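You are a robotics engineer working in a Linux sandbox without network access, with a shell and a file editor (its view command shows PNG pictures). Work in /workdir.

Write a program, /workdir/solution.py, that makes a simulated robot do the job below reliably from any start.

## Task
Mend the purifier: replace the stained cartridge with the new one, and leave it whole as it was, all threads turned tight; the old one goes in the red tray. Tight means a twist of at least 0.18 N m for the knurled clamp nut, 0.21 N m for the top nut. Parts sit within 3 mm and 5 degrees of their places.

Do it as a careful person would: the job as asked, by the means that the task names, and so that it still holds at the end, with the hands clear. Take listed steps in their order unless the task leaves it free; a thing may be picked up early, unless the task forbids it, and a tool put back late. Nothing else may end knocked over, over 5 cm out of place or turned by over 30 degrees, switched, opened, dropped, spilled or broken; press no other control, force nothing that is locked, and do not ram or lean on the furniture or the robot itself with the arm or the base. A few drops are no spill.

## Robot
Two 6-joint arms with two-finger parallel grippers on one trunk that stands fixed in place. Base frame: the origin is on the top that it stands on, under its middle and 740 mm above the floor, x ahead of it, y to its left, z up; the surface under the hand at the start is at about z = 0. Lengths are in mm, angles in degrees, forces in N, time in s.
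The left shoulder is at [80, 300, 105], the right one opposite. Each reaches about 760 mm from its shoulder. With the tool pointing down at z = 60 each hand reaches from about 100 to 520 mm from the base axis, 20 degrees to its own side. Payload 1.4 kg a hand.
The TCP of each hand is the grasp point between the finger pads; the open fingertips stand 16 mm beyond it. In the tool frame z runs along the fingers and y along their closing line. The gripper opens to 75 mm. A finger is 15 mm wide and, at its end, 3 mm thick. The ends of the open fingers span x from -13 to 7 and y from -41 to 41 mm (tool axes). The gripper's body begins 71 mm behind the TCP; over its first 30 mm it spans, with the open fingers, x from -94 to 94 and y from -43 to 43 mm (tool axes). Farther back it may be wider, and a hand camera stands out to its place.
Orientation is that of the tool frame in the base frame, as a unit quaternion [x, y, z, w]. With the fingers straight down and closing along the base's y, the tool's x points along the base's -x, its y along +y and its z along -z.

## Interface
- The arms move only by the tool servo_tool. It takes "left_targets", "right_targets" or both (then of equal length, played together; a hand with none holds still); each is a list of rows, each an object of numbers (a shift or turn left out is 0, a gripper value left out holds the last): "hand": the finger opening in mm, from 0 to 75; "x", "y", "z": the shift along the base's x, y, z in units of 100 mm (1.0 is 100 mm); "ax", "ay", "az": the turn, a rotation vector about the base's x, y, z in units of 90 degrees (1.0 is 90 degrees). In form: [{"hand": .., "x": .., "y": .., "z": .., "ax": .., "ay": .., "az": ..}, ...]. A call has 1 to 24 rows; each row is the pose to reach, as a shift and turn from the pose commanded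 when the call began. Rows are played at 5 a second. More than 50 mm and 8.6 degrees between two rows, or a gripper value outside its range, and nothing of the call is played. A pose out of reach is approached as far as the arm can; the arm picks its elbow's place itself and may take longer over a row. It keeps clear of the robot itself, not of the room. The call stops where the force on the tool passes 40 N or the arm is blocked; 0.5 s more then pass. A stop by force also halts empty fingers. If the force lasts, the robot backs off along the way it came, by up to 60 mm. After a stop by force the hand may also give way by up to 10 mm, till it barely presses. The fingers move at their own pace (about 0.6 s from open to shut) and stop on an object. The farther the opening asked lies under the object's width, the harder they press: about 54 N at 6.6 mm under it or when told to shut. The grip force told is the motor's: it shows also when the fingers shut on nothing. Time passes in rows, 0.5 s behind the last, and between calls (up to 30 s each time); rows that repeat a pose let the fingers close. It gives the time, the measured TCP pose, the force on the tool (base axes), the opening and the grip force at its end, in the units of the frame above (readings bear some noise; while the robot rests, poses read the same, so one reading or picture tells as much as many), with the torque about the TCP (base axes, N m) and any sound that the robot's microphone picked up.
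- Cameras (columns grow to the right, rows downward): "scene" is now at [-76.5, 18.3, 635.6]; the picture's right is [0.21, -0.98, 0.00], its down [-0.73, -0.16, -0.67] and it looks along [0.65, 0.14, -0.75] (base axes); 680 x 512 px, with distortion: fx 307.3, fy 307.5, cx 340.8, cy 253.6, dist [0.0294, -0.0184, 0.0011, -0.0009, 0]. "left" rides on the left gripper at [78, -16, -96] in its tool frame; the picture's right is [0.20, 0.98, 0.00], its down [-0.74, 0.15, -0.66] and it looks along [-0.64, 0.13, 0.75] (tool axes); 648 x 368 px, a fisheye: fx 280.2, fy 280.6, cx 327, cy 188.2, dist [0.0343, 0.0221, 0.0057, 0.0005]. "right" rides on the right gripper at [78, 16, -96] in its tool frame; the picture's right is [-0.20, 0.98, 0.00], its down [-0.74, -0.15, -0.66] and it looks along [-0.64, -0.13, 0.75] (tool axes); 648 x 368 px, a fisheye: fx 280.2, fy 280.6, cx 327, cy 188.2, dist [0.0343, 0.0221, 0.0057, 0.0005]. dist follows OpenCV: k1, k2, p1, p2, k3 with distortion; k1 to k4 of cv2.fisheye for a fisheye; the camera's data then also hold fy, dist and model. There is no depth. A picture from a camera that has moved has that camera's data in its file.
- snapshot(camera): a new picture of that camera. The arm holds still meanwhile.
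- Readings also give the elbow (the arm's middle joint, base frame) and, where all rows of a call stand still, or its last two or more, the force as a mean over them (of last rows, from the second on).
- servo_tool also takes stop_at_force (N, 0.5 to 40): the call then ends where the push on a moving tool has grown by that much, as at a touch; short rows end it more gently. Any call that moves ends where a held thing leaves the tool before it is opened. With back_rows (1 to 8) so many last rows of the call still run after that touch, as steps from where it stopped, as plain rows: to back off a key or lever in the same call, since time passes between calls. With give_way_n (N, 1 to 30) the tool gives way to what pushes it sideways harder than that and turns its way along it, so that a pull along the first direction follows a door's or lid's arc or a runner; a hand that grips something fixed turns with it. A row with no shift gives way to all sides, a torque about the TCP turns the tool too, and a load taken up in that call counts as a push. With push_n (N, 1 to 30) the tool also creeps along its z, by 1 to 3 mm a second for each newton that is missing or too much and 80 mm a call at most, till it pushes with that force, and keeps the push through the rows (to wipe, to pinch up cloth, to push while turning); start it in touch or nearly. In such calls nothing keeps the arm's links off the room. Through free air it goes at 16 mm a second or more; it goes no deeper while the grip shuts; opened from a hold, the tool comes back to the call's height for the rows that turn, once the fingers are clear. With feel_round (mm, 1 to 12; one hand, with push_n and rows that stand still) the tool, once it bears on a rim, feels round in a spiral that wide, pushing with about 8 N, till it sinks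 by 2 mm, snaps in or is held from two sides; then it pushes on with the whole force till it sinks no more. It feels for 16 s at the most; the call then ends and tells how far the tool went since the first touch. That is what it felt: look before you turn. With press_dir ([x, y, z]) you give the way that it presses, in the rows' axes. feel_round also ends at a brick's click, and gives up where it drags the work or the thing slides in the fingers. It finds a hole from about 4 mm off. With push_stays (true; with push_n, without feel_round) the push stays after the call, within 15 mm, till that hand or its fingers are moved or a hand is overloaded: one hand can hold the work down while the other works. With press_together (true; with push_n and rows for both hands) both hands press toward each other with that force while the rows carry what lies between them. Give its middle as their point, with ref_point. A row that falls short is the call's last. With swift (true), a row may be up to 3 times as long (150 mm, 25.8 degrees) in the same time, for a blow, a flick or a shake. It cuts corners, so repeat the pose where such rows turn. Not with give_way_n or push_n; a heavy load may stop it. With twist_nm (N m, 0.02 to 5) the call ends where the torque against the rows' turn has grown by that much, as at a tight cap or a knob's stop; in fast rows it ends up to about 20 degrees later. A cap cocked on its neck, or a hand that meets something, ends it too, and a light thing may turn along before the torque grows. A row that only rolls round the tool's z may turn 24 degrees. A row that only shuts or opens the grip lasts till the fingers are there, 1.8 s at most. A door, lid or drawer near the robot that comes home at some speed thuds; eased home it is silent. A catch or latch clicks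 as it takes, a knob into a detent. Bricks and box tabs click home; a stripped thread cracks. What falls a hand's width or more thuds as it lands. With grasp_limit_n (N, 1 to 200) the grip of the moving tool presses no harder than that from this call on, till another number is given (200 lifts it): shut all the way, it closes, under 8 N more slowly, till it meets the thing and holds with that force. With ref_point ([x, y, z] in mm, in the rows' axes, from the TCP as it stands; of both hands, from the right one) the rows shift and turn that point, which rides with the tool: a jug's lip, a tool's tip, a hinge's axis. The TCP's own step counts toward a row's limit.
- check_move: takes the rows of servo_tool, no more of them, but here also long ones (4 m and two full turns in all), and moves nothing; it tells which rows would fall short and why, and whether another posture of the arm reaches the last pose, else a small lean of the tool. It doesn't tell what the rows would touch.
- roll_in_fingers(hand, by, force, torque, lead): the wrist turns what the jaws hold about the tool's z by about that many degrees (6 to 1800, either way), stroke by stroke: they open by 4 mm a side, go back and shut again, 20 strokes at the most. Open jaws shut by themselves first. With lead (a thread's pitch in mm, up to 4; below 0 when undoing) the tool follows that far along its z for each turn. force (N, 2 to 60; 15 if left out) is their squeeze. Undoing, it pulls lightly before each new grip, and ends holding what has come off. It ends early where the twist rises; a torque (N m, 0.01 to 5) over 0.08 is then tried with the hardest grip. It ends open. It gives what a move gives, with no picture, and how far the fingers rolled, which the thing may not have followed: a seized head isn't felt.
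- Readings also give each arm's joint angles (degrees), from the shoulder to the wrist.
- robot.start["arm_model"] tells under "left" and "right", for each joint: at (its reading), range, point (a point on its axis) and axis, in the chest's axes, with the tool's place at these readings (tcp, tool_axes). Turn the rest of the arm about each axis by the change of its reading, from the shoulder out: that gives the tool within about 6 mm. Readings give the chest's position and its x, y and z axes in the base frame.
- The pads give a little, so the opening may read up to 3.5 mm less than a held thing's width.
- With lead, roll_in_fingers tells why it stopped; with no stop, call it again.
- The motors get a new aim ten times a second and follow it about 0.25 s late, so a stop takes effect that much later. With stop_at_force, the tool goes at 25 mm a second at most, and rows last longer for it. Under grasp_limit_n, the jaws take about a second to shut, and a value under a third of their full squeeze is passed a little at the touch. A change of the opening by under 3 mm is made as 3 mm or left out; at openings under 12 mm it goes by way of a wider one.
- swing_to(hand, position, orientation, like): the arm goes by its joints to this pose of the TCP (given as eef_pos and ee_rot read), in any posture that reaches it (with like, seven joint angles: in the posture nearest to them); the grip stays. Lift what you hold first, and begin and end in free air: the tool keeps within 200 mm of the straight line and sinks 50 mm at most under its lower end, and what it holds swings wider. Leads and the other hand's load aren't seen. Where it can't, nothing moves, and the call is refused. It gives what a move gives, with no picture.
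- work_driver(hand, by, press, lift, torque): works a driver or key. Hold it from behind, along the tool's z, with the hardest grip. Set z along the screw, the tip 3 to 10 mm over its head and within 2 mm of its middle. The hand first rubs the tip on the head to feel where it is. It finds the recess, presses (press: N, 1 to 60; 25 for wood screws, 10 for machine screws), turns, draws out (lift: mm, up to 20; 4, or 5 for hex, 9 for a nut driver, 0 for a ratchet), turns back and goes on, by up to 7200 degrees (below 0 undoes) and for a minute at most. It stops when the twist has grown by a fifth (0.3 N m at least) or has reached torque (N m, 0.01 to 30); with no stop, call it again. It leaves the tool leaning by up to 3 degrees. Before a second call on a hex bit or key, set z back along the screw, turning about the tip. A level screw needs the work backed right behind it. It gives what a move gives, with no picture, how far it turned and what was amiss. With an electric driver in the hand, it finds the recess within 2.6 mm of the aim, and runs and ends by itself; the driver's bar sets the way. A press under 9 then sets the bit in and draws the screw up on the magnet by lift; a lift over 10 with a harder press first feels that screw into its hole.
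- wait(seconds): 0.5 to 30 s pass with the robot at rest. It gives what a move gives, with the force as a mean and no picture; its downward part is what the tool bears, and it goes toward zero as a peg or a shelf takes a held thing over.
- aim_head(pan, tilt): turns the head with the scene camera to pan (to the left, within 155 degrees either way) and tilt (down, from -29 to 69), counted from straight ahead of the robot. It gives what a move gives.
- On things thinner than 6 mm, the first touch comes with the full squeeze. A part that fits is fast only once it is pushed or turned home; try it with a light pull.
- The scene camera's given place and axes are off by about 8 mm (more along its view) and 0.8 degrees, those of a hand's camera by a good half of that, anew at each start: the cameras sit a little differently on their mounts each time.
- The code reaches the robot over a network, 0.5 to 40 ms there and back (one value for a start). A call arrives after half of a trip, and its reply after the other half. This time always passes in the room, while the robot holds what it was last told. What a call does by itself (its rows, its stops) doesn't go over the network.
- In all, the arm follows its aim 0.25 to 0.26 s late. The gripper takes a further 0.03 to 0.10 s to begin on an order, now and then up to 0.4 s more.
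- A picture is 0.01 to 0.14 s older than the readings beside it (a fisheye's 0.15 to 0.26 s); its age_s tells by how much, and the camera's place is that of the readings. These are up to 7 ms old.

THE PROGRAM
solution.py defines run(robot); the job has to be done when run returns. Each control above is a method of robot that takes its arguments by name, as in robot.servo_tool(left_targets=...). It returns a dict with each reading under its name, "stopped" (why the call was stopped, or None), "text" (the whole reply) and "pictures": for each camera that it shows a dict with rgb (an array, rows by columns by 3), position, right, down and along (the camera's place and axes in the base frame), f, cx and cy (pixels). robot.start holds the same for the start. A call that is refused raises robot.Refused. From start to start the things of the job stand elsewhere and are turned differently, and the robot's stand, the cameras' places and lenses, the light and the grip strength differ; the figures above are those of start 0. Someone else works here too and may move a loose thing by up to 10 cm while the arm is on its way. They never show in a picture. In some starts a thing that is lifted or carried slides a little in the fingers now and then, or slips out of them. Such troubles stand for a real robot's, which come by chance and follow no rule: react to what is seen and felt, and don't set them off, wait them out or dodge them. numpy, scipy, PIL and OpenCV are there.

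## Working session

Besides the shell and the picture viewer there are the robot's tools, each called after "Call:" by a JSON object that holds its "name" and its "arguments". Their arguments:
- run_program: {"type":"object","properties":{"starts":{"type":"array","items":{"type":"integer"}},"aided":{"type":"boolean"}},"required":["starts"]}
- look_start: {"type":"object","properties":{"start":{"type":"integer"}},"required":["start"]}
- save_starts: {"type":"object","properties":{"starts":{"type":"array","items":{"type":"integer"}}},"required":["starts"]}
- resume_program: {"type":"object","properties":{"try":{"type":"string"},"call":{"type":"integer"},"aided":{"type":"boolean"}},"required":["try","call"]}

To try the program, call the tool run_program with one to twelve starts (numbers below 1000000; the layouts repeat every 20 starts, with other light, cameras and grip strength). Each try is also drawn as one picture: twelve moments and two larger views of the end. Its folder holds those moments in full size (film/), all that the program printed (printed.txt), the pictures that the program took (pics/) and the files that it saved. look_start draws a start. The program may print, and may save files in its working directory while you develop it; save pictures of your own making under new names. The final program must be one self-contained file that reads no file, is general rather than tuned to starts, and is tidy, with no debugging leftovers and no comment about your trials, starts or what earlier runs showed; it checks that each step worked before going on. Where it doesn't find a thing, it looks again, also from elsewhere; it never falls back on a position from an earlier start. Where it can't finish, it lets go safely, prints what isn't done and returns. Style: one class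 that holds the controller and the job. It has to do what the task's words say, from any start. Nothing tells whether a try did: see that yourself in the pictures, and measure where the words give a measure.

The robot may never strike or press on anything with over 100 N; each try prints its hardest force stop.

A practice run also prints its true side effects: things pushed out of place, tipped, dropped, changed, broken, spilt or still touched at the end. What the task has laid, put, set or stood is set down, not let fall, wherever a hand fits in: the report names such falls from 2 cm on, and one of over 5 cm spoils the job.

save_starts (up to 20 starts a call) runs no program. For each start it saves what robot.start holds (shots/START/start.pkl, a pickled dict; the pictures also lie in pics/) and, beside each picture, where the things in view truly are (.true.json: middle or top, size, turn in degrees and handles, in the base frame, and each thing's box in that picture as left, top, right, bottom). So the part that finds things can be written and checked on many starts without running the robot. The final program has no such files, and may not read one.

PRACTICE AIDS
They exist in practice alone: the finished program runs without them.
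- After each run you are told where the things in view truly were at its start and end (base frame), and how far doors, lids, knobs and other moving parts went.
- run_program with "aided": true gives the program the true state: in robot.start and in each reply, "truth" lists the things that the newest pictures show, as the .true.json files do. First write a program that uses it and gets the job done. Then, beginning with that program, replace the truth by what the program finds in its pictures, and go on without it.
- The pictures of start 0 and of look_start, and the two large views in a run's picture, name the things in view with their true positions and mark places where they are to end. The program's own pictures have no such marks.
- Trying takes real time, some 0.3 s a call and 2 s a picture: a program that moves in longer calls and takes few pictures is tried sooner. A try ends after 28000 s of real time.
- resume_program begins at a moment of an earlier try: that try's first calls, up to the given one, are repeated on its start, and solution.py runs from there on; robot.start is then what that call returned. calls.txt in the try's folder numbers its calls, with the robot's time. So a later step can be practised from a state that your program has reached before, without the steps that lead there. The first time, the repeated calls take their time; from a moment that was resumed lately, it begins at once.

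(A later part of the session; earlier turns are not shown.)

```bash
cd /workdir; cat src/h_rod.py src/i_job.py src/j_run.py
```

```text
    # ------------------------------------------------------------ working on the rod

    def on_axis(self, underside, heading):
        """The tool's pose that has the held part upright on the rod's axis with its underside at this height."""
        middle = self.purifier[:3, 3] + (underside + PARTS[self.held.name].height / 2) * UP
        return holding_upright(self.held.grip, middle, heading)

    def underside(self):
        return (self.tool(self.held.hand) @ self.held.grip)[2, 3] - PARTS[self.held.name].height / 2

    def grip_on_rod(self, name, *destinations):
        """Grip the topmost part of the purifier, if possible with a hand that reaches the destinations."""
        size, place = PARTS[name], self.on_rod(name)
        plan = self.plan_carry(name, place, *destinations) or self.plan_carry(name, place)
        if plan is None:
            raise RuntimeError(f"no hand can get at the {name}")
        hand, heading = plan.hand, heading_of(plan.tool)
        rise = self.purifier_top() + 22 - (size.seat + size.height - size.grip)
        while solve_joints(self.arms[hand], lifted(plan.tool, rise)) is None:
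            rise -= 4
        self.begin(plan, rise, wide_for(name))
        view = self.look(hand)
        if not self.sight_purifier(hand, view) and not self.confirmed:
            self.seek_purifier(hand)
        if self.above_seat:
            self.spot_on_rod(name, view)

        def target():
            return holding_upright(plan.grip, self.on_rod(name).middle + self.above_seat * UP, heading)

        self.settle(hand, lifted(target(), rise - self.above_seat), 2.0)
        self.settle(hand, target(), 2.0)
        self.sight_purifier(hand, self.look(hand))
        self.settle(hand, target(), 0.6)
        if not self.shut(hand, name, plan.grip, rise - self.above_seat):
            raise RuntimeError(f"the fingers missed the {name}")
        return heading

    def turn(self, nut, heading, bias, pace=22.0, **options):
        """Turn the gripped nut till the hand has this heading, leaning on it upward by bias mm.

        If the nut draws the hand aside, the purifier has crept and is sighted again."""
        hand, size = self.held.hand, PARTS[self.held.name]
        lead = size.lead / 360
        turns = np.linspace(0, heading - nut.heading, int(abs(heading - nut.heading) / pace) + 2)[1:]
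        targets = [self.on_axis(nut.height + bias + lead * turn, nut.heading + turn) for turn in (*turns, turns[-1])]
        stopped = self.play(hand, targets, touching=True, swift=pace > 8, **options)
        turned = turns[-1] / 2 + wrapped(heading_of(self.tool(hand)) - nut.heading - turns[-1] / 2)
        nut.heading, nut.turned = nut.heading + turned, nut.turned + turned
        nut.height = max(nut.height + lead * turned, size.seat - 1.5)
        self.above_seat, self.drift = nut.height - size.seat, self.drift + DRIFT / 4
        if norm((self.tool(hand) @ self.held.grip)[:2, 3] - self.purifier[:2, 3]) > 3.5:
            self.drift = self.drift + SHOVE / 10
            self.sight_purifier(hand, self.look(hand))
        return stopped

    def regrip(self, nut, heading):
        """Open the fingers round the nut, swing to this heading and grip it again."""
        hand, size = self.held.hand, PARTS[self.held.name]
        back = np.linspace(nut.heading, heading, int(abs(heading - nut.heading) / 22) + 2)
        targets = [self.on_axis(nut.height, turn) for turn in (nut.heading, *back, heading, heading)]
        if self.play(hand, targets, {1: size.width + 10, len(targets) - 1: 0}, touching=True, swift=True):
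            raise RuntimeError(f"the {hand} hand was stopped")
        self.trim(hand, np.eye(6)[2])
        nut.heading = heading

    def start_turning(self, heading):
        """The state of the gripped nut, with the headings between which the hand can turn it."""
        held = self.held
        first, last = self.swing(held.hand, held.name, held.grip, self.on_rod(held.name).middle, heading)
        return Record(heading=heading, height=self.underside(), turned=0.0, first=first, last=last)

    def unscrew(self, heading):
        """Turn the gripped nut back, at the last with a light pull, till it comes away.

        At the end of its thread a nut turns the purifier with it, so one that is off its seat is first pulled."""
        nut = self.start_turning(heading)
        undone = (self.above_seat + 1.5) / PARTS[self.held.name].lead if self.above_seat else 0

        def is_off():
            return self.underside() > nut.height + 4.5

        for stroke in range(45):
            if stroke:
                self.regrip(nut, nut.first)
            near_end = undone + nut.turned / 360 > THREAD_TURNS - 1
            if undone and (near_end or not stroke):
                self.turn(nut, nut.heading, 9)
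            if near_end and not is_off():
                self.turn(nut, nut.last, 8, 7 if undone else 22, twist_nm=TWIST)
            elif not is_off():
                self.turn(nut, nut.last, 1)
            if is_off():
                back = np.linspace(nut.heading, heading, int(abs(heading - nut.heading) / 7) + 2)
                self.play(self.held.hand, [self.on_axis(nut.height + 9, turn) for turn in back], touching=True)
                return
        raise RuntimeError(f"the {self.held.name} doesn't come off")

    def pull_off(self, name, *destinations):
        """Get the topmost part off the rod and into a hand."""
        heading = self.grip_on_rod(name, *destinations)
        hand = self.held.hand
        if PARTS[name].lead:
            self.unscrew(heading)
        self.stack.remove(name)
        self.above_seat, self.drift = 0.0, self.drift + DRIFT
        if self.slide(hand, self.on_axis(ROD_TIP + 14, heading), 12, touching=True):
            raise RuntimeError(f"the {name} sticks")
        self.measure_grip(self.look(hand))

    def hangs_at_ring(self):
        """Whether the held part is the housing, with the rod through its top and its rim at the foot's ring."""
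        return self.held.name == "housing" and self.underside() < 35

    def take_aim(self):
        """Look where the held part and the purifier are; how many of the purifier's edge points showed.

        Against the black ring, the housing's outline tells no more than its height."""
        view, hanging = self.look(self.held.hand), self.hangs_at_ring()
        before = view.tool @ self.held.grip
        self.measure_grip(view)
        if hanging:
            self.held.grip = inv(view.tool) @ lifted(before, (view.tool @ self.held.grip - before)[2, 3])
        return self.sight_purifier(self.held.hand, view)

    def bring_over_rod(self, name):
        """Fetch a loose part and hold it just above the rod; the hand's heading."""
        place = self.on_rod(name)
        self.pick_up(name, place)
        plan = self.plan_place(self.held.hand, name, self.held.grip, place)
        if plan is None:
            raise RuntimeError(f"the {name} sits badly in the fingers")
        hand, heading, seen = plan.hand, heading_of(plan.tool), 0
        for back, aside in ((0, 0), (70, 70), (70, -70), (100, 0), (0, 70), (0, -70)):
            vantage = pose(moved(pose(turn=[0, 0, heading]), [-back, aside, place.rise])) @ plan.tool
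            in_reach = solve_joints(self.arms[hand], vantage, solve_joints(self.arms[hand], plan.tool)) is not None
            if not back and not aside or in_reach and self.room(hand, [vantage], 60, load=self.held)[0] > 12:
                self.travel(hand, vantage)
                seen = max(seen, self.take_aim())
                if seen >= 90:
                    break
        if seen < 55 and not self.confirmed:
            self.park()
            self.seek_purifier(hand)
        self.settle(hand, self.on_axis(ROD_TIP + 13, heading), 1.5)
        self.take_aim()
        for _ in range(2):
            self.play(hand, [self.on_axis(ROD_TIP + height, heading) for height in (11, 11, 8, 5)], touching=True)
            self.trim(hand)
        return heading

    def rub(self, heading, direction):
        """Ease the caught part off its edge, press it lightly and drag it to and fro over the rod's middle.

        The wrist is soft, so the aim goes much farther aside than the part does. The hanging housing is swung."""
        height, way = self.underside(), moved(pose(turn=[0, 0, direction]), [1, 0, 0])
        step = np.r_[0, 0, 0, np.cross(way, UP) / 6] if self.hangs_at_ring() else np.r_[way, 0, 0, 0]
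        tip = self.purifier[:3, 3] + ROD_TIP * UP
        path = [(-2, 2), (-2.5, 1), (-2.5, -3.5)] + [(aside, -3.5) for aside in (4, 8, 12, 12, 0, -6, -9, -12, -12, 0)]
        targets = [nudged(self.on_axis(height + above, heading), aside * step, tip) for aside, above in path]
        self.play(self.held.hand, targets, touching=True)

    def lower_on_rod(self, heading, rest):
        """Lower the held part till it bears at this height, rubbing it over the edges where it catches."""
        hand, name, rubs, looked_at = self.held.hand, self.held.name, 0, np.inf
        while rubs < 12 and (height := self.underside()) > PARTS[name].seat - 6:
            self.play(hand, [self.on_axis(height - depth, heading) for depth in (3.5, 7)], touching=True)
            if self.underside() < height - 2:
                continue
            if self.underside() < looked_at - 3 or rubs % 4 == 0:
                self.take_aim()
                looked_at = self.underside()
            if self.underside() < rest + 2:
                return
            self.rub(heading, heading + 180 + 112.5 * rubs)
            rubs += 1
        if name in self.tumbled and self.underside() > max(PARTS[name].ledges) + 2:
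            self.upside_down = name
        raise RuntimeError(f"the {name} doesn't go down the rod")

    def screw_on(self, heading, free_turns):
        """Run the held nut down its thread and tighten it, till it withstands the twist twice running."""
        nut, withstood = self.start_turning(heading), False
        for stroke in range(45):
            if stroke:
                self.regrip(nut, nut.last)
            before, slowly = nut.turned, withstood or nut.turned < -360 * free_turns
            end, pace = (max(nut.first, nut.heading - 110), 5) if slowly else (nut.first, 22)
            stopped = "torque" in self.turn(nut, end, -3, pace, twist_nm=TWIST)
            if stopped and withstood and before - nut.turned < 40:
                return
            withstood = stopped
            if nut.turned < -360 * (THREAD_TURNS + 3):
                break
        raise RuntimeError(f"the {self.held.name} doesn't get tight")

    def put_on(self, name):
        """Bring a part down the rod to its seat, a nut screwed tight, and see that it is there."""
        size, fetched = PARTS[name], name not in self.stack
        self.retried = None if fetched else name
        heading = self.bring_over_rod(name) if fetched else self.grip_on_rod(name)
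        hand = self.held.hand
        self.lower_on_rod(heading, size.seat + THREAD_TURNS * size.lead)
        if fetched and name in self.tumbled and size.lead and self.underside() < size.seat + 2.5:
            self.upside_down = name
            raise RuntimeError(f"the thread doesn't take the {name}")
        self.stack += [name] if fetched else []
        self.above_seat, self.drift = self.underside() - size.seat, self.drift + DRIFT
        if size.lead:
            self.screw_on(heading, THREAD_TURNS - 1.2 if fetched else -1)
        self.let_go(self.purifier_top() + 22 - (size.seat + size.height - size.grip))
        view = self.look(hand)
        self.sight_purifier(hand, view)
        if not self.spot_on_rod(name, view) or abs(self.above_seat) > 2:
            raise RuntimeError(f"the {name} is not on its seat")
        self.above_seat = 0.0
        self.fitted.append(name)

    # ------------------------------------------------------------ the job

    def find_dropped(self):
        """Look where a part that left the fingers has got to."""
        name, hand, left_at = self.dropped.name, self.dropped.hand, self.dropped.pose
        self.set_fingers(hand, wide_for(name))
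        if name in self.stack:
            self.stack.remove(name)
            self.above_seat = 0.0
        if norm(left_at[:2, 3] - self.purifier[:2, 3]) < 40:
            self.leave_rod(hand)
            view = self.look(hand)
            self.sight_purifier(hand, view)
            if self.spot_on_rod(name, view):
                self.stack.append(name)
        if name not in self.stack:
            self.tumbled += [name] if name in HANDED else []
            if not self.spot_part(name, self.look(hand)):
                self.seek_part(name)
        self.dropped = self.upside_down = None

    def lies_in_tray(self, name):
        return name in self.loose and np.all(np.abs(inv(self.tray) @ self.loose[name])[:2, 3] < [48, 38])

    def step(self):
        """Do what the state of the job asks for next; False when nothing is left."""
        old = "old cartridge"
        if not self.surveyed:
            self.survey()
        elif self.dropped:
            self.find_dropped()
        elif self.held and self.held.name in self.stack:
            self.let_go(0)
        elif not self.mapped:
            self.map_table()
        elif self.held and self.held.name == old:
            self.discard()
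        elif self.held:
            self.park()
        elif stray := next((name for name in self.loose if name != old and self.astray(name)), None):
            self.stand_up(stray, self.on_rod(stray))
        elif self.stack[-1:] == [old]:
            self.pull_off(old, self.in_tray(old))
        elif old in self.stack or self.retried in self.stack[len(self.fitted):]:
            self.pull_off(self.stack[-1])
        elif not self.lies_in_tray(old):
            self.pick_up(old, self.in_tray(old))
        elif self.fitted != ORDER:
            self.put_on(ORDER[len(self.fitted)])
        else:
            return False
        return True

    def mend(self):
        """Work through the job. When a trouble comes again, look afresh and go about it another way."""
        troubles = []
        while len(troubles) < MOST_SETBACKS:
            try:
                progress = len(self.stack), len(self.fitted)
                if not self.step():
                    break
                if progress != (len(self.stack), len(self.fitted)):
                    self.repeats, self.confirmed, self.failed = 0, False, []
            except self.setbacks as trouble:
                print(f"Setback: {trouble}.")
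                self.repeats = troubles.count(str(trouble))
                self.mapped = self.mapped and not self.repeats
                troubles.append(str(trouble))
        self.finish()

    def finish(self):
        """Set down what is still held, take the hands clear and tell what is left undone."""
        try:
            if self.held and self.held.name not in self.stack:
                self.park()
        except self.setbacks as trouble:
            print(f"Setback: {trouble}.")
        for hand in HANDS:
            try:
                if self.load_of(hand):
                    if self.held.name not in self.stack:
                        self.slide(hand, lifted(self.tool(hand), -self.underside() - 3), 10, stop_at_force=8)
                    self.let_go(30)
                self.rest(hand)
            except self.setbacks as trouble:
                print(f"The {hand} hand is not clear: {trouble}.")
        undone = [f"the {name} is not fitted" for name in ORDER if name not in self.fitted]
        if not self.lies_in_tray("old cartridge"):
            undone.append("the old cartridge is not in the red tray")
        print("Not done: " + "; ".join(undone) + "." if undone else "The purifier is mended.")


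def run(robot):
    Mender(robot).mend()
```

```bash
cd /workdir; cmp solution.py dev/final_10b.py && echo same; for s in 96 99 101 107; do echo == $s; ls runs/031_start$s/pics/*.png | xargs -n1 basename | sort -n | tr '\n' ' '; echo; done
```

```text
same
== 96
000_left.png 000_right.png 000_scene.png 007_left.png 009_left.png 011_left.png 016_right.png 018_right.png 020_right.png 021_scene.png 023_scene.png 025_left.png 030_right.png 035_right.png 039_right.png 094_right.png 097_right.png 109_left.png 117_left.png 124_left.png 129_left.png 141_right.png 146_right.png 192_right.png 195_right.png 207_left.png 211_left.png 218_left.png 220_left.png 230_left.png 234_left.png 240_left.png 243_left.png 251_left.png 254_left.png 260_left.png 262_left.png 268_left.png 271_left.png 278_left.png 280_left.png 286_left.png 290_left.png 295_left.png 298_left.png 301_scene.png 302_left.png 303_right.png 305_scene.png 307_scene.png 309_scene.png 312_left.png 315_right.png 318_left.png 321_left.png 326_left.png 332_left.png 335_left.png 344_left.png 347_left.png 353_left.png 355_left.png 362_left.png 367_left.png 373_left.png 375_left.png 382_left.png 385_left.png 390_left.png 392_left.png 400_left.png 403_left.png 408_left.png 411_left.png 419_left.png 421_left.png 424_left.png 426_left.png 434_left.png 438_left.png 443_left.png 445_left.png 453_left.png 459_left.png 465_left.png 467_left.png 475_left.png 479_left.png 485_left.png 487_left.png 495_left.png 497_left.png 503_left.png 505_left.png 514_left.png 517_left.png 523_left.png 525_left.png 531_left.png 534_left.png 541_left.png 543_left.png 551_left.png 555_left.png 561_left.png 563_left.png 571_left.png 575_left.png 581_left.png 583_left.png 591_left.png 594_left.png 598_left.png 600_left.png 609_left.png 613_left.png 619_left.png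 621_left.png 629_scene.png 631_right.png 635_right.png 641_right.png 645_right.png 652_right.png 655_left.png 660_left.png 666_left.png 669_left.png 672_left.png 698_left.png 701_left.png 704_left.png 709_left.png 714_left.png 717_left.png 720_left.png 728_left.png 733_left.png 739_left.png 742_left.png 747_right.png 750_right.png 756_right.png 759_right.png 766_right.png 768_right.png 774_right.png 776_right.png 778_right.png 783_right.png 790_right.png 832_right.png 836_left.png 840_left.png 845_left.png 847_left.png 855_left.png 858_left.png 864_left.png 868_left.png 870_left.png 873_left.png 894_left.png 898_left.png 901_right.png 906_right.png 911_right.png 914_right.png 922_right.png 925_right.png 929_right.png 931_right.png 933_right.png 938_right.png 943_right.png 983_right.png 
== 99
000_left.png 000_right.png 000_scene.png 005_left.png 008_left.png 010_left.png 015_right.png 017_right.png 019_right.png 020_scene.png 022_scene.png 026_left.png 032_right.png 038_left.png 042_left.png 090_left.png 094_left.png 105_left.png 109_left.png 116_left.png 119_left.png 122_scene.png 125_left.png 131_left.png 137_left.png 141_left.png 150_left.png 153_left.png 195_left.png 198_left.png 208_left.png 210_left.png 217_left.png 220_left.png 230_right.png 234_right.png 240_right.png 243_right.png 251_right.png 256_left.png 260_left.png 267_left.png 270_left.png 272_left.png 294_left.png 297_left.png 300_left.png 305_left.png 311_left.png 314_left.png 317_left.png 329_left.png 333_left.png 336_left.png 339_left.png 341_left.png 347_left.png 350_left.png 352_left.png 355_left.png 361_left.png 366_left.png 368_left.png 377_left.png 416_left.png 419_left.png 424_left.png 429_left.png 431_left.png 433_left.png 435_left.png 459_left.png 462_left.png 466_left.png 470_left.png 477_left.png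 480_left.png 482_left.png 487_left.png 490_left.png 529_left.png 
== 101
000_left.png 000_right.png 000_scene.png 007_left.png 009_left.png 011_left.png 016_right.png 018_right.png 020_right.png 021_scene.png 023_scene.png 027_left.png 031_right.png 035_left.png 040_left.png 046_left.png 050_left.png 061_left.png 065_left.png 119_left.png 123_left.png 133_right.png 136_right.png 143_right.png 146_right.png 155_right.png 158_right.png 199_right.png 203_right.png 214_right.png 217_right.png 223_right.png 227_right.png 238_right.png 242_right.png 247_right.png 250_right.png 257_right.png 260_right.png 265_right.png 271_right.png 274_right.png 276_right.png 302_right.png 306_right.png 308_right.png 312_right.png 316_right.png 319_right.png 321_right.png 337_right.png 340_right.png 343_right.png 348_right.png 354_right.png 358_right.png 359_right.png 369_right.png 409_right.png 412_right.png 417_right.png 423_right.png 427_right.png 428_right.png 448_right.png 453_right.png 456_right.png 460_left.png 463_left.png 469_left.png 473_left.png 481_left.png 485_left.png 491_left.png 494_left.png 498_left.png 504_left.png 521_left.png 552_left.png 
== 107
000_left.png 000_right.png 000_scene.png 005_left.png 008_left.png 010_left.png 014_right.png 017_right.png 019_right.png 020_scene.png 022_scene.png 024_left.png 029_right.png 033_left.png 037_left.png 090_left.png 093_left.png 101_left.png 104_left.png 111_left.png 115_left.png 123_left.png 127_left.png 170_left.png 174_left.png 183_left.png 188_left.png 194_left.png 197_left.png 205_right.png 212_right.png 217_right.png 220_right.png 226_right.png 229_left.png 234_left.png 240_left.png 243_left.png 246_left.png 273_left.png 276_left.png 279_left.png 284_left.png 287_left.png 290_left.png 292_left.png 304_left.png 307_left.png 311_left.png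 315_left.png 318_left.png 321_left.png 323_left.png 329_left.png 336_left.png 345_left.png 377_left.png 379_left.png 382_left.png 388_left.png 391_left.png 393_left.png 396_left.png 425_left.png 428_left.png 432_left.png 437_left.png 441_left.png 443_left.png 444_left.png 450_left.png 456_left.png 496_left.png 
```

```bash
cd /workdir; cat src/a_head.py src/b_things.py src/f_class.py
```

```text
"""Replace the stained cartridge of a water purifier with a two-armed robot.

The purifier is a stack on a rod: cartridge, pressure disc, clamp nut, housing, top nut.
The parts come off one by one and are parked on the table, the old cartridge goes in the
red tray, and the stack is rebuilt round the new one.

The arms' readings are millimetres and degrees off, so every step is aimed by the hand's
camera: models of the things are fitted to the edges in its pictures, and each sight of
the purifier also refines a model of that arm's error.

Lengths are in mm and angles in degrees. A pose is a 4 x 4 matrix in the base frame.
"""
from itertools import product
from types import SimpleNamespace as Record

import cv2
import numpy as np
from numpy.linalg import inv, norm
from scipy.spatial.transform import Rotation


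# ---------------------------------------------------------------- geometry

UP = np.array([0.0, 0.0, 1.0])


def unit(vectors):
    return vectors / (norm(vectors, axis=-1, keepdims=True) + 1e-12)


def wrapped(angle):
    return (angle + 180) % 360 - 180


def bearing(vector):
    return np.degrees(np.arctan2(vector[1], vector[0]))


def pose(position=(0, 0, 0), turn=(0, 0, 0)):
    """The pose with this position and rotation vector."""
    result = np.eye(4)
    result[:3, :3] = cv2.Rodrigues(np.radians(np.asarray(turn, float)))[0]
    result[:3, 3] = position
    return result


def turn_of(transform):
    return Rotation.from_matrix(transform[:3, :3]).as_rotvec(degrees=True)


def moved(transform, points):
    return np.asarray(points) @ transform[:3, :3].T + transform[:3, 3]


def nudged(transform, change, pivot):
    """Shift by change[:3] and turn by change[3:] about the pivot."""
    return pose(pivot + change[:3], change[3:]) @ pose(-pivot) @ transform


def tilt_of(transform):
    return np.degrees(np.arccos(np.clip(transform[2, 2], -1, 1)))


def circle(radius, height, count=48):
    angles = np.linspace(0, 2 * np.pi, count, endpoint=False)
    return np.c_[radius * np.cos(angles), radius * np.sin(angles), np.full(count, height)]


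def cylinder(radius, low, high, colour, fillet=0.0, rims=(), bore=-np.inf):
    """A solid is a convex core swollen by a fillet. rims: the radii of edges on its faces."""
    inner = radius - fillet

    def distance(points):
        off_axis = np.hypot(points[..., 0], points[..., 1])
        across = np.maximum(off_axis - inner, bore - off_axis)
        along = np.abs(points[..., 2] - (low + high) / 2) - (high - low) / 2 + fillet
        outside = np.hypot(np.maximum(across, 0), np.maximum(along, 0))
        return outside + np.minimum(np.maximum(across, along), 0) - fillet

    core = np.vstack([circle(inner, low + fillet), circle(inner, high - fillet)])
    faces = ((high - 0.55 * fillet, UP), (low + 0.55 * fillet, -UP))
    rims = [(circle(size, height, 24), facing) for size in rims for height, facing in faces]
    return Record(core=core, fillet=fillet, colour=colour, distance=distance, rims=rims)


def box(low, high, colour, fillet=0.0):
    low, high = np.array(low, float) + fillet, np.array(high, float) - fillet

    def distance(points):
        beyond = np.maximum(low - points, points - high)
        return norm(np.maximum(beyond, 0), axis=-1) + np.minimum(beyond.max(-1), 0) - fillet

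    core = np.array(np.meshgrid(*zip(low, high))).reshape(3, -1).T
    return Record(core=core, fillet=fillet, colour=colour, distance=distance, rims=[])


def raised(solid, height):
    offset = height * UP
    return Record(core=solid.core + offset, fillet=solid.fillet, colour=solid.colour,
                  distance=lambda points: solid.distance(points - offset),
                  rims=[(rim + offset, facing) for rim, facing in solid.rims])


# ---------------------------------------------------------------- the things

def cartridge(colour):
    return [cylinder(21.15, 28.4, 35, "blue", rims=(6.2, 21.15)), cylinder(20.9, -28.4, 28.4, colour),
            cylinder(21.15, -35, -28.4, "blue", rims=(6.2, 21.15))]


def part(solids, radius, height, seat, grip, width, ledges=(), lead=0.0):
    """A part's origin is its middle. seat: the height of its underside in the purifier; grip: how far
    under its top it is gripped; width: what the fingers then read; ledges: other heights of its underside
    where it can rest on the rod; lead: the pitch of its thread."""
    return Record(solids=solids, radius=radius, height=height, seat=seat, grip=grip, width=width, ledges=ledges,
                  lead=lead)


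PARTS = {
    "top nut": part([cylinder(16.45, -9, 9, "blue", 1.5, [16.2])], 16, 18, 134, 4.5, 30.5, [140], lead=1.0),
    "housing": part([cylinder(29, -55, 55, "black", rims=(4, 29))], 29, 110, 24, 30, 57, [30, 38]),
    "clamp nut": part([cylinder(13.15, -7, 7, "brass", rims=(4.2, 13.15))], 13, 14, 106, 2, 24, [113], lead=1.25),
    "disc": part([cylinder(20.1, -6.3, 6, "orange", rims=(4.7, 20.1))], 20, 12, 94, 0, 36.5, [102, 118]),
    "old cartridge": part(cartridge("table"), 21, 70, 24, 18, 38, [32]),
    "new cartridge": part(cartridge("white"), 21, 70, 24, 18, 38, [32]),
}
ORDER = ["new cartridge", "disc", "clamp nut", "housing", "top nut"]
# These go on with one end up only.
HANDED = ["clamp nut", "housing", "top nut"]
ROD_TIP = 144.0
THREAD_TURNS = 5.8
MOST_SETBACKS = 12
# The twist, in N m, that both nuts are tightened with.
TWIST = 0.3
# The foot stands loose: the variance of x, y and yaw that a piece of work on it adds, and that a shove does.
DRIFT = np.diag([0.7, 0.7, 0.5]) ** 2
SHOVE = np.diag([10.0, 10.0, 7.0]) ** 2
FOOT = box([-69.3, -56.15, 0], [69.3, 56.15, 22.8], "white", 9.1)
FRAME = [FOOT, cylinder(35.5, 22, 29.5, None, bore=31), cylinder(5.7, 22, 31, "blue", 1.5),
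         cylinder(3.9, 30, 117, None, 1.0), cylinder(2.65, 113, ROD_TIP, None, 1.3)]
# The foot's outline doesn't tell on which of two corners the spout stands.
SPOUTS = {1: box([45, 25, 0], [100, 55, 112], None), -1: box([-100, -55, 0], [-45, -25, 112], None)}
SPOUT_FOOT = np.vstack([circle(4, 23.5, 16), circle(8, 23.5, 16)]) + [52, 39, 0]
TRAY, TRAY_FLOOR = [box([-65, -55, 0], [65, 55, 34], "red", 8)], 4.0
TRAY_WALLS = [box([x0, y0, 0], [x1, y1, 32], None)
              for x0, y0, x1, y1 in ((-65, -55, -60, 55), (60, -55, 65, 55), (-65, -55, 65, -50), (-65, 50, 65, 55))]
BOARD = [box([-45, -45, 0], [45, 45, 8], "wood", 1), cylinder(6, 8, 20, None)]
BEHIND_LEAFLET, LEAFLET_LEAN = [box([0, -240, -150], [200, 240, 330], None)], 36.0
MAST = [cylinder(52, 0, 30, None), cylinder(35, 0, 700, None)]
OTHER_HAND = [box([-105, -75, -230], [115, 75, 15], None)]
ARM_BASE = [cylinder(98, 0, 100, None), cylinder(55, 0, 160, None)]


def skin_of(name):
    """Points all over a part's round side."""
    size = PARTS[name]
    return np.vstack([circle(size.radius, height, 16) for height in np.linspace(-0.5, 0.5, 7) * size.height])


def seated(name):
    """The solids of a part at its place in the purifier."""
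    return [raised(solid, PARTS[name].seat + PARTS[name].height / 2) for solid in PARTS[name].solids]


# ---------------------------------------------------------------- the hands

HANDS = ("left", "right")
# The ways to travel, lowest first: the height to rise to, and whether to draw the hand in.
ROUTES = [(0, False), (150, False), (210, False), (280, False), (290, True)]
ANY_PITCH = (20, 32, 44, 50, 5, -20, -40)
# How far a part is pushed that can't be gripped where it is.
PUSH = 45
GRIP_POINT = np.array([-1.5, 0.0, 7.0])
MOUNTS = {"left": pose([78.3, -16.2, -96.1], [-34.38, -27.93, 74.69]),
          "right": pose([78.3, 16.2, -96.1], [-29.5, -36.25, 96.82])}
# Half hidden by the fingers, a held part is fitted this much too near to the camera.
HELD_DEPTH = 1.0
# Corners of a finger's outline in tool axes; y counts outward from its pad.
FINGER_BACK = np.array([[6.4, 0.2, 14.2], [7.2, 2.75, 14.2], [7.2, 7.6, -13.3], [7.4, 23.3, -51.4]])
FINGER_FRONT = np.array([[6.4, 0.2, 14.2], [-4.6, -0.15, 13.15], [-32.9, 0.95, -18.6]])


def finger_distance(points, opening):
    """About how far points in tool axes lie outside the fingers and the gripper's body."""
    x, y, z = points[..., 0], np.abs(points[..., 1]) - opening / 2, points[..., 2]
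    thickness = np.interp(z, [-70, -51, -13.3, 14.2], [25, 23.3, 7.6, 2.7])
    finger = np.max([z - 14.2, x - 7.2, 0.75 * (0.89 * (z - 13.2) - 4.6 - x), -y, y - thickness], axis=0)
    return np.minimum(finger, np.max([z + 68, x - 25, np.abs(points[..., 1]) - 65], axis=0))


# ---------------------------------------------------------------- the job

class Mender:
    """Drives the robot through the job. A step that goes wrong raises RuntimeError and is tried again."""

    def __init__(self, robot):
        self.robot, self.reading = robot, dict(robot.start)
        self.setbacks = (RuntimeError, np.linalg.LinAlgError, robot.Refused)
        self.arms = {hand: make_arm(robot.start, hand) for hand in HANDS}
        self.aims = {hand: self.read_pose(hand) for hand in HANDS}
        self.purifier = self.tray = self.board = self.leaflet = self.held = self.dropped = self.retried = None
        self.drift, self.spout_ends = np.zeros((3, 3)), list(SPOUTS)
        self.stack, self.above_seat = ["old cartridge", *ORDER[1:]], 0.0
        self.loose, self.fitted, self.tumbled, self.upside_down = {}, [], [], None
        self.missed, self.failed = [], []
        self.spots, self.margins = np.zeros((0, 3)), np.zeros(0)
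        self.surveyed, self.mapped, self.confirmed, self.repeats = False, False, False, 0

    # ------------------------------------------------------------ moving

    def call(self, control, **arguments):
        reply = getattr(self.robot, control)(**arguments)
        self.reading.update(reply)
        for hand, arm in self.arms.items():
            track_joints(arm, np.array(self.reading[hand + "_joint angles"])[JOINTS])
        return reply

    def read_pose(self, hand):
        result = pose(self.reading[hand + "_eef_pos"])
        result[:3, :3] = Rotation.from_quat(self.reading[hand + "_ee_rot"]).as_matrix()
        return result

    def opening(self, hand):
        return self.reading[hand + "_gripper_width"]

    def load_of(self, hand):
        return self.held if self.held and self.held.hand == hand else None

    def tool(self, hand):
        """Where the hand truly is, as far as known."""
        arm, read = self.arms[hand], self.read_pose(hand)
        return nudged(read, true_tool(arm, arm.joints).error, read[:3, 3])

    def play(self, hand, targets, openings=None, touching=False, **options):
        """Pass through these true poses, one a row; openings maps rows to finger openings. Tells what stopped it.

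        A hand that is touching something is off its aim, so its rows count from the aim, not the reading."""
        arm, joints = self.arms[hand], self.arms[hand].joints
        aims = []
        for target in targets:
            joints = solve_joints(arm, target, joints, margin=-3)
            if joints is None:
                raise RuntimeError(f"the {hand} hand can't reach")
            aims.append(nudged(target, -true_tool(arm, joints).error, target[:3, 3]))
        origin = self.aims[hand] if touching else self.read_pose(hand)
        for first in range(0, len(aims), 24):
            rows = []
            for index, aim in enumerate(aims[first:first + 24], first):
                change = np.r_[(aim[:3, 3] - origin[:3, 3]) / 100, turn_of(aim @ inv(origin)) / 90]
                rows.append(dict(zip(("x", "y", "z", "ax", "ay", "az"), change.tolist())))
                if openings and index in openings:
                    rows[-1]["hand"] = float(openings[index])
            reply = self.call("servo_tool", **{hand + "_targets": rows}, **options)
            short = "out of reach" in reply["text"] and norm(self.read_pose(hand)[:3, 3] - aim[:3, 3]) > 14
            stop = reply["stopped"] or ("it fell short" if short else "")
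            origin = self.aims[hand] = self.read_pose(hand) if stop else aim
            self.check_hold(hand, stop)
            if stop:
                return stop
        return ""

    def check_hold(self, hand, stop):
        held = self.load_of(hand)
        if held and ("left the tool" in stop or self.opening(hand) < PARTS[held.name].width - 5):
            self.held, self.dropped = None, Record(name=held.name, hand=hand, pose=self.tool(hand) @ held.grip)
            raise RuntimeError(f"the {held.name} slipped out of the fingers")

    def slide(self, hand, target, step=25.0, **options):
        """Go straight to the target by so many mm a row."""
        return self.play(hand, [*steps_between(self.tool(hand), target, step, 6), target], **options)

    def lift(self, hand, height):
        """Go straight up by this much, or as far as the arm reaches."""
        arm, tool = self.arms[hand], self.tool(hand)
        while height > 0 and solve_joints(arm, lifted(tool, height), arm.joints, margin=-1) is None:
            height -= 4
        return self.slide(hand, lifted(tool, max(height, 0)), 12)

    def settle(self, hand, target, tolerance=0.6):
        """Go straight to the target through free air, and make up for the arm's sag."""
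        for _ in range(3):
            miss = inv(target) @ self.tool(hand)
            if norm(miss[:3, 3]) < tolerance and norm(turn_of(miss)) < tolerance:
                break
            if self.slide(hand, target):
                raise RuntimeError(f"the {hand} hand was stopped")

    def trim(self, hand, axes=1):
        """Let the free hand's later aims make up for half of its present miss along and about these axes."""
        aim, read = self.aims[hand], self.read_pose(hand)
        miss = np.r_[read[:3, 3] - aim[:3, 3], turn_of(read @ inv(aim))]
        self.aims[hand] = nudged(aim, np.clip(miss, -2, 2) * axes / 2, aim[:3, 3])

    def set_fingers(self, hand, opening, **options):
        self.call("servo_tool", **{hand + "_targets": [{"hand": float(opening)}]}, **options)

    def obstacles(self, hand, ignored=()):
        """What this hand must keep clear of; ignored may name loose parts, the "stack" and the "tray"."""
        other = self.tool("right" if hand == "left" else "left")
        things = [(np.eye(4), MAST), (other, OTHER_HAND),
                  (pose(self.arms[hand].base), ARM_BASE)]
        things += [(placed, PARTS[name].solids) for name, placed in self.loose.items() if name not in ignored]
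        if self.purifier is not None:
            radius = max((PARTS[name].radius for name in self.stack), default=0)
            top = max((PARTS[name].seat + PARTS[name].height for name in self.stack), default=30) + self.above_seat
            tower = [] if "stack" in ignored else [cylinder(radius + 1, 0, top, None), cylinder(6, 0, ROD_TIP, None)]
            things.append((self.purifier, [FOOT, *(SPOUTS[end] for end in self.spout_ends), *tower]))
        if self.tray is not None and "tray" not in ignored:
            things.append((self.tray, TRAY_WALLS))
        if self.board is not None:
< truncated lines 311-402 >
... hand):
        """Find how the camera sits on the hand from where the fingers show in its picture."""
        arm, fits = self.arms[hand], []
        for opening in (75, 45, 60):
            self.set_fingers(hand, opening)
            view = self.look(hand)
            edges = finger_edges(view)
            prior = spread([2.5, 2.5, 6], 0.3, view.pose)
            fit = fit_edges(view, lambda *_: edges, view.tool, prior, view.pose[:3, 3], (24, 12, 12, 8, 5, 3, 2, 2))
            if fit.support > 0.7:
                fits.append(inv(fit.pose) @ view.pose)
        if not fits:
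            raise RuntimeError(f"the {hand} camera doesn't show the fingers")
        change = np.mean([np.r_[fit[:3, 3] - arm.mount[:3, 3], turn_of(fit @ inv(arm.mount))] for fit in fits], 0)
        arm.mount = nudged(arm.mount, change, arm.mount[:3, 3])

    def purifier_solids(self):
        """The solids of the purifier as it stands; a topmost part that is off its seat is left out."""
        names = self.stack[:-1] if self.above_seat else self.stack
        if "housing" in self.stack:
            return FRAME[:2] + FRAME[4:] + [solid for name in names[3:] for solid in seated(name)]
        return FRAME + [solid for name in names for solid in seated(name)]

    def screens(self, view, ignored=()):
        """The known things that may hide others in this view."""
        things = [(placed, PARTS[name].solids) for name, placed in self.loose.items() if name not in ignored]
        if self.purifier is not None and "stack" not in ignored:
            things.append((self.purifier, self.purifier_solids()))
        if self.above_seat and self.stack[-1] not in ignored:
            things.append((lifted(self.purifier, self.above_seat), seated(self.stack[-1])))
        if self.held and self.held.name not in ignored:
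            things.append((self.tool(self.held.hand) @ self.held.grip, PARTS[self.held.name].solids))
        return things

    def notice_spin(self, view, screens):
        """If the foot's outline fits well only with the purifier turned about its rod, it has been spun."""
        screens, prior = [*screens, (self.purifier, self.purifier_solids()[1:])], spread([5, 5, 2], [0.5, 0.5, 7])
        for spin in (0, 20, 40, 60, -20, -40):
            start = self.purifier @ pose(turn=[0, 0, spin])
            fit = fit_body(view, [FOOT], start, prior, screens, reaches=(12, 12, 8, 4, 2, 2))
            if fit.support > 0.7 and fit.count > 40 and norm(turn_of(inv(self.purifier) @ fit.pose)) > 7:
                self.purifier = pose(self.purifier[:3, 3], [0, 0, bearing(fit.pose[:3, 0])])
                self.drift = self.drift + SHOVE / 10
            if fit.support > 0.7:
                return

    def sight_purifier(self, hand, view):
        """Correct the arm's error, the view's pose and the purifier's drift by where the purifier shows.

        Gives the number of edge points that agree, or 0 if it isn't made out, even some way off its place."""
        arm, foot = self.arms[hand], self.purifier[:3, 3]
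        arm.doubt[-6:-3, -6:-3] += BACKLASH ** 2 * np.eye(3)
        slopes, drifts = true_tool(arm, arm.joints).slopes, np.eye(6)[:, [0, 1, 5]]
        drifts[:3, 2] = np.radians(np.cross(UP, view.tool[:3, 3] - foot))
        screens = [screen for screen in self.screens(view, ["stack"])
                   if norm(screen[0][:2, 3] - view.pose[:2, 3]) < norm(foot[:2] - view.pose[:2, 3]) + 60]
        self.notice_spin(view, screens)
        for drift, support, count in ((self.drift, 0.5, 50), (self.drift + SHOVE, 0.65, 90)):
            prior = slopes @ arm.doubt @ slopes.T + drifts @ drift @ drifts.T
            reach = 60 if np.trace(prior[:3, :3]) > 40 else 16
            fit = fit_body(view, self.purifier_solids(), self.purifier, prior, screens, view.tool[:3, 3],
                           (reach, 12, 8, 5, 3, 2, 2))
            if fit.support >= support and fit.count >= (25 if fit.support > 0.7 and reach < 20 else count):
                break
        else:
            return 0
        correction, arm.doubt = share_of(fit, prior, -slopes, arm.doubt)
        (x, y, yaw), self.drift = share_of(fit, prior, drifts, drift)
        arm.error += correction
        self.purifier = nudged(self.purifier, np.array([x, y, 0, 0, 0, yaw]), foot)
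        view.tool = self.tool(hand)
        view.pose = view.tool @ arm.mount
        return fit.count

    def spot_on_rod(self, name, view):
        """Whether the view shows the part on top of the others on the rod; notes how far above its seat."""
        size, cover = PARTS[name], cover_map(view, self.screens(view, ["stack", name]))
        seat, found = self.purifier @ pose((size.seat + size.height / 2) * UP), []
        for height in (0, *np.subtract(size.ledges, size.seat)):
            fit = fit_body(view, size.solids, lifted(seat, height), spread([1, 1, 3], 1), [(self.purifier, FRAME)])
            likeness = resemblance(view, size.solids, fit.pose, cover)
            found.append((fit.support * (0.3 + 0.7 * likeness), fit.pose[2, 3] - seat[2, 3]))
        score, height = max(found)
        if score > 0.3:
            self.above_seat = height if size.lead or abs(height) > 2 else 0.0
        return score > 0.3

    def measure_grip(self, view):
        """Find how the held part now sits in the fingers: it may have slid down or swung."""
        held, pivot = self.held, moved(view.tool, GRIP_POINT)

        def fitted(slid, swing, doubt, reach):
            start = nudged(view.tool @ held.grip, np.r_[-slid * UP, swing * view.tool[:3, 1]], pivot)
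            prior = spread([4, 1, 4], [1, doubt, 1], view.tool)
            return fit_body(view, PARTS[held.name].solids, start, prior, (), pivot, (reach, 6, 6, 4, 3, 2, 2))

        best = fitted(0, 0, 1.5, 6)
        needed = 1.25 * best.count
        for swing, slid in product((0, -14, 14, -28, 28), (0, 7, 14, 21, -7)):
            if best.support > 0.8:
                break
            fit = fitted(slid, swing, 6 if swing else 2.5, 12)
            if fit.support > 0.62 and fit.count > needed:
                best, needed = fit, fit.count
        if best.support > 0.4:
            held.grip = inv(view.tool) @ pose(HELD_DEPTH * unit(best.pose[:3, 3] - view.pose[:3, 3])) @ best.pose
        return best.support

    def over_table(self, point):
        """Whether a thing could be here: not off the table, in the robot or behind the leaflet."""
        point = point * [1, 1, 0]
        posts = [np.zeros(3), *(arm.base for arm in self.arms.values())]
        if not (-120 < point[0] < 660 and abs(point[1]) < 700) or norm(posts - point, axis=1).min() < 55:
            return False
        return self.leaflet is None or BEHIND_LEAFLET[0].distance(moved(inv(self.leaflet), point)) > -10

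    def off_foot(self, point):
        """How far the point is beside the purifier's foot; negative if it is over it."""
        return FOOT.distance(moved(inv(self.purifier), [*point[:2], 11]))

    def floors(self, name=None):
        """What things may rest on: the table; for a part also the foot, and for a small one the stack."""
        floors = [Record(height=2, bears=self.over_table)]
        if name:
            floors.append(Record(height=23, bears=lambda point: self.off_foot(point) < 5))
        if name and self.stack and PARTS[name].height < 20:
            top = PARTS[self.stack[-1]]
            floors.append(Record(height=top.seat + top.height + 3,
                                 bears=lambda point: norm(point[:2] - self.purifier[:2, 3]) < top.radius + 5))
        return floors

    def part_fits(self, name, view):
        """The poses that a loose part may have in this view, each with its score."""
        size, last = PARTS[name], self.loose.get(name)
        fits = find_body(view, size.solids, stances_of(name), self.floors(name), self.screens(view, [name]), last, True)
        for fit in fits:
            reversed_ends = last is not None and fit.pose[:3, 2] @ last[:3, 2] < 0
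            fit.pose = at_rest(fit.pose @ pose(turn=[180 * reversed_ends, 0, 0]), abs(fit.pose[2, 2]) > 0.1)
            if last is not None and norm(fit.pose[:3, 3] - last[:3, 3]) < 12 and tilt_of(inv(last) @ fit.pose) < 45:
                fit.score += 0.15
            elif size.height < 2 * size.radius and tilt_of(fit.pose) > 45:
                fit.score *= 0.8
        fits = [fit for fit in fits if fit.support > 0.55 and fit.score > 0.45 or fit.count > 80 and fit.score > 0.62]
        return [fit for fit in fits if not any(
            rival.support > fit.support + 0.1 and norm(rival.pose[:3, 3] - fit.pose[:3, 3]) < 25 for rival in fits)]

    def spot_part(self, name, view, least=0.0):
        """Look for a loose part in this view and note where it is; least is the lowest score that counts."""
        fits = [fit for fit in self.part_fits(name, view) if fit.score > least]
        if fits:
            self.loose[name] = max(fits, key=lambda fit: fit.score).pose
        return bool(fits)

    def find_flat(self, solids, view, last=None):
        """The pose of a thing that stands flat on the table, or None."""
        fits = find_body(view, solids, FLAT_STANCES, self.floors(), self.screens(view), last)
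        if not fits or fits[0].score < 0.55:
            return None
        return pose(fits[0].pose[:3, 3] * [1, 1, 0], [0, 0, bearing(fits[0].pose[:3, 0])])

    def spot_tray(self, view):
        found = self.find_flat(TRAY, view, self.tray)
        self.tray = self.tray if found is None else found
        return found is not None

    def spot_purifier(self, view):
        solids = [solid for name in self.stack[3:] for solid in seated(name)][::-1] + [FOOT]
        if "top nut" not in self.stack:
            solids = self.purifier_solids()
        fits = find_body(view, solids, FLAT_STANCES, self.floors())
        if not fits or fits[0].score < 0.55:
            return False
        self.purifier = pose(fits[0].pose[:3, 3] * [1, 1, 0], [0, 0, bearing(fits[0].pose[:3, 0])])
        self.spout_ends = list(SPOUTS)
        return True

    def spot_spout(self, view):
        """If one of the two corners of the foot shows plain, the spout is on the other one."""
        for end in SPOUTS:
            patch = moved(self.purifier, SPOUT_FOOT * [end, end, 1])
            grey = sampled(view.image, pixels(view, patch)).mean(1)
            if unhidden(view, patch, self.screens(view)).all() and grey.std() < 0.045 * grey.mean():
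                self.spout_ends = [-end]

    def viewpoints(self):
        """Views of the table from one place after another."""
        free = [hand for hand in HANDS if not self.load_of(hand)]
        for hand in free:
            self.rest(hand)
        yield from (self.look(camera) for camera in ("scene", *free))
        for pan in (25, -25, 0):
            self.call("aim_head", pan=pan, tilt=52)
            yield self.look("scene")
        for azimuth, turn in ((-25, 0), (-50, -30), (-30, 45), (35, 15), (10, -60)):
            for hand in free:
                lookout = self.lookout(hand, azimuth, turn)
                if solve_joints(self.arms[hand], lookout) is None:
                    continue
                self.travel(hand, lookout, 75)
                view = self.look(hand)
                if self.purifier is not None:
                    self.sight_purifier(hand, view)
                yield view
                self.rest(hand)

    def seek(self, name, spot):
        if not any(spot(view) for view in self.viewpoints()):
            raise RuntimeError(f"the {name} is nowhere to be seen")

    def misses_at(self, placed):
        return sum(norm(placed[:2, 3] - place[:2]) < 30 for place in self.missed)

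    def seek_part(self, name):
        """Look for a part all over the table, with less trust in the places where it has been missed."""
        found = []
        for view in self.viewpoints():
            found += [(fit.score - 0.2 * self.misses_at(fit.pose), fit.pose) for fit in self.part_fits(name, view)]
            if any(score > 0.6 for score, _ in found):
                break
        if not found:
            raise RuntimeError(f"the {name} is nowhere to be seen")
        self.loose[name] = max(found, key=lambda option: option[0])[1]

    def seek_purifier(self, hand):
        """Look for the purifier when it isn't made out. If it hasn't moved, the next try may do without that sight."""
        before = self.purifier
        self.seek("purifier", self.spot_purifier)
        self.drift = SHOVE
        self.face_purifier(hand)
        self.confirmed = norm(self.purifier[:3, 3] - before[:3, 3]) < 12
        raise RuntimeError("the purifier was not made out where it was expected")

    def map_table(self):
        """Look over the table from above: where the things are, and the spots where it is bare."""
        for hand in HANDS:
            self.rest(hand)
        self.call("aim_head", pan=0, tilt=52)
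        view = self.look("scene")
        if (leaflet := find_leaflet(view)) is not None:
            self.leaflet = leaflet
        for name in self.loose if self.surveyed else ["new cartridge"]:
            self.spot_part(name, view, 0.6)
        if (board := self.find_flat(BOARD, view, self.board)) is not None:
            self.board = board
        self.spot_tray(view)
        grid = np.stack([*np.mgrid[60:561:10, -540:541:10], np.zeros((51, 109))], -1)
        bare = cv2.medianBlur(bare_table(view, grid)[0].astype(np.uint8), 3)
        margins = 10 * cv2.distanceTransform(np.pad(bare, 1), cv2.DIST_L2, 5)[1:-1:2, 1:-1:2]
        self.spots, self.margins, self.mapped = grid[::2, ::2].reshape(-1, 3), margins.ravel(), True

    def survey(self):
        """Calibrate the hands and find the things of the job."""
        self.call("aim_head", pan=0, tilt=52)
        for hand in HANDS:
            if self.tool(hand)[2, 3] < 150:
                self.slide(hand, pose([-70, 0, 25]) @ self.tool(hand), 35)
            self.travel(hand, self.lookout(hand))
            self.calibrate(hand)
        self.seek("purifier", self.spot_purifier)
        self.map_table()
        if self.tray is None:
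            self.seek("red tray", self.spot_tray)
        if "new cartridge" not in self.loose:
            self.seek_part("new cartridge")
        for hand in HANDS:
            self.face_purifier(hand)
            self.rest(hand)
        self.surveyed = True

    def face_purifier(self, hand):
        """Take this hand's bearings on the purifier from a safe distance."""
        arm = self.arms[hand]
        toward = self.purifier[:3, 3] - arm.base
        for turn, back in ((0, 110), (20, 110), (-20, 60)):
            reach = np.clip(norm(toward) - back, 215, 330)
            self.travel(hand, self.lookout(hand, arm.side * bearing(toward), turn, reach))
            view = self.look(hand)
            if self.sight_purifier(hand, view):
                return self.spot_spout(view)
        raise RuntimeError(f"the {hand} camera doesn't make out the purifier")
```

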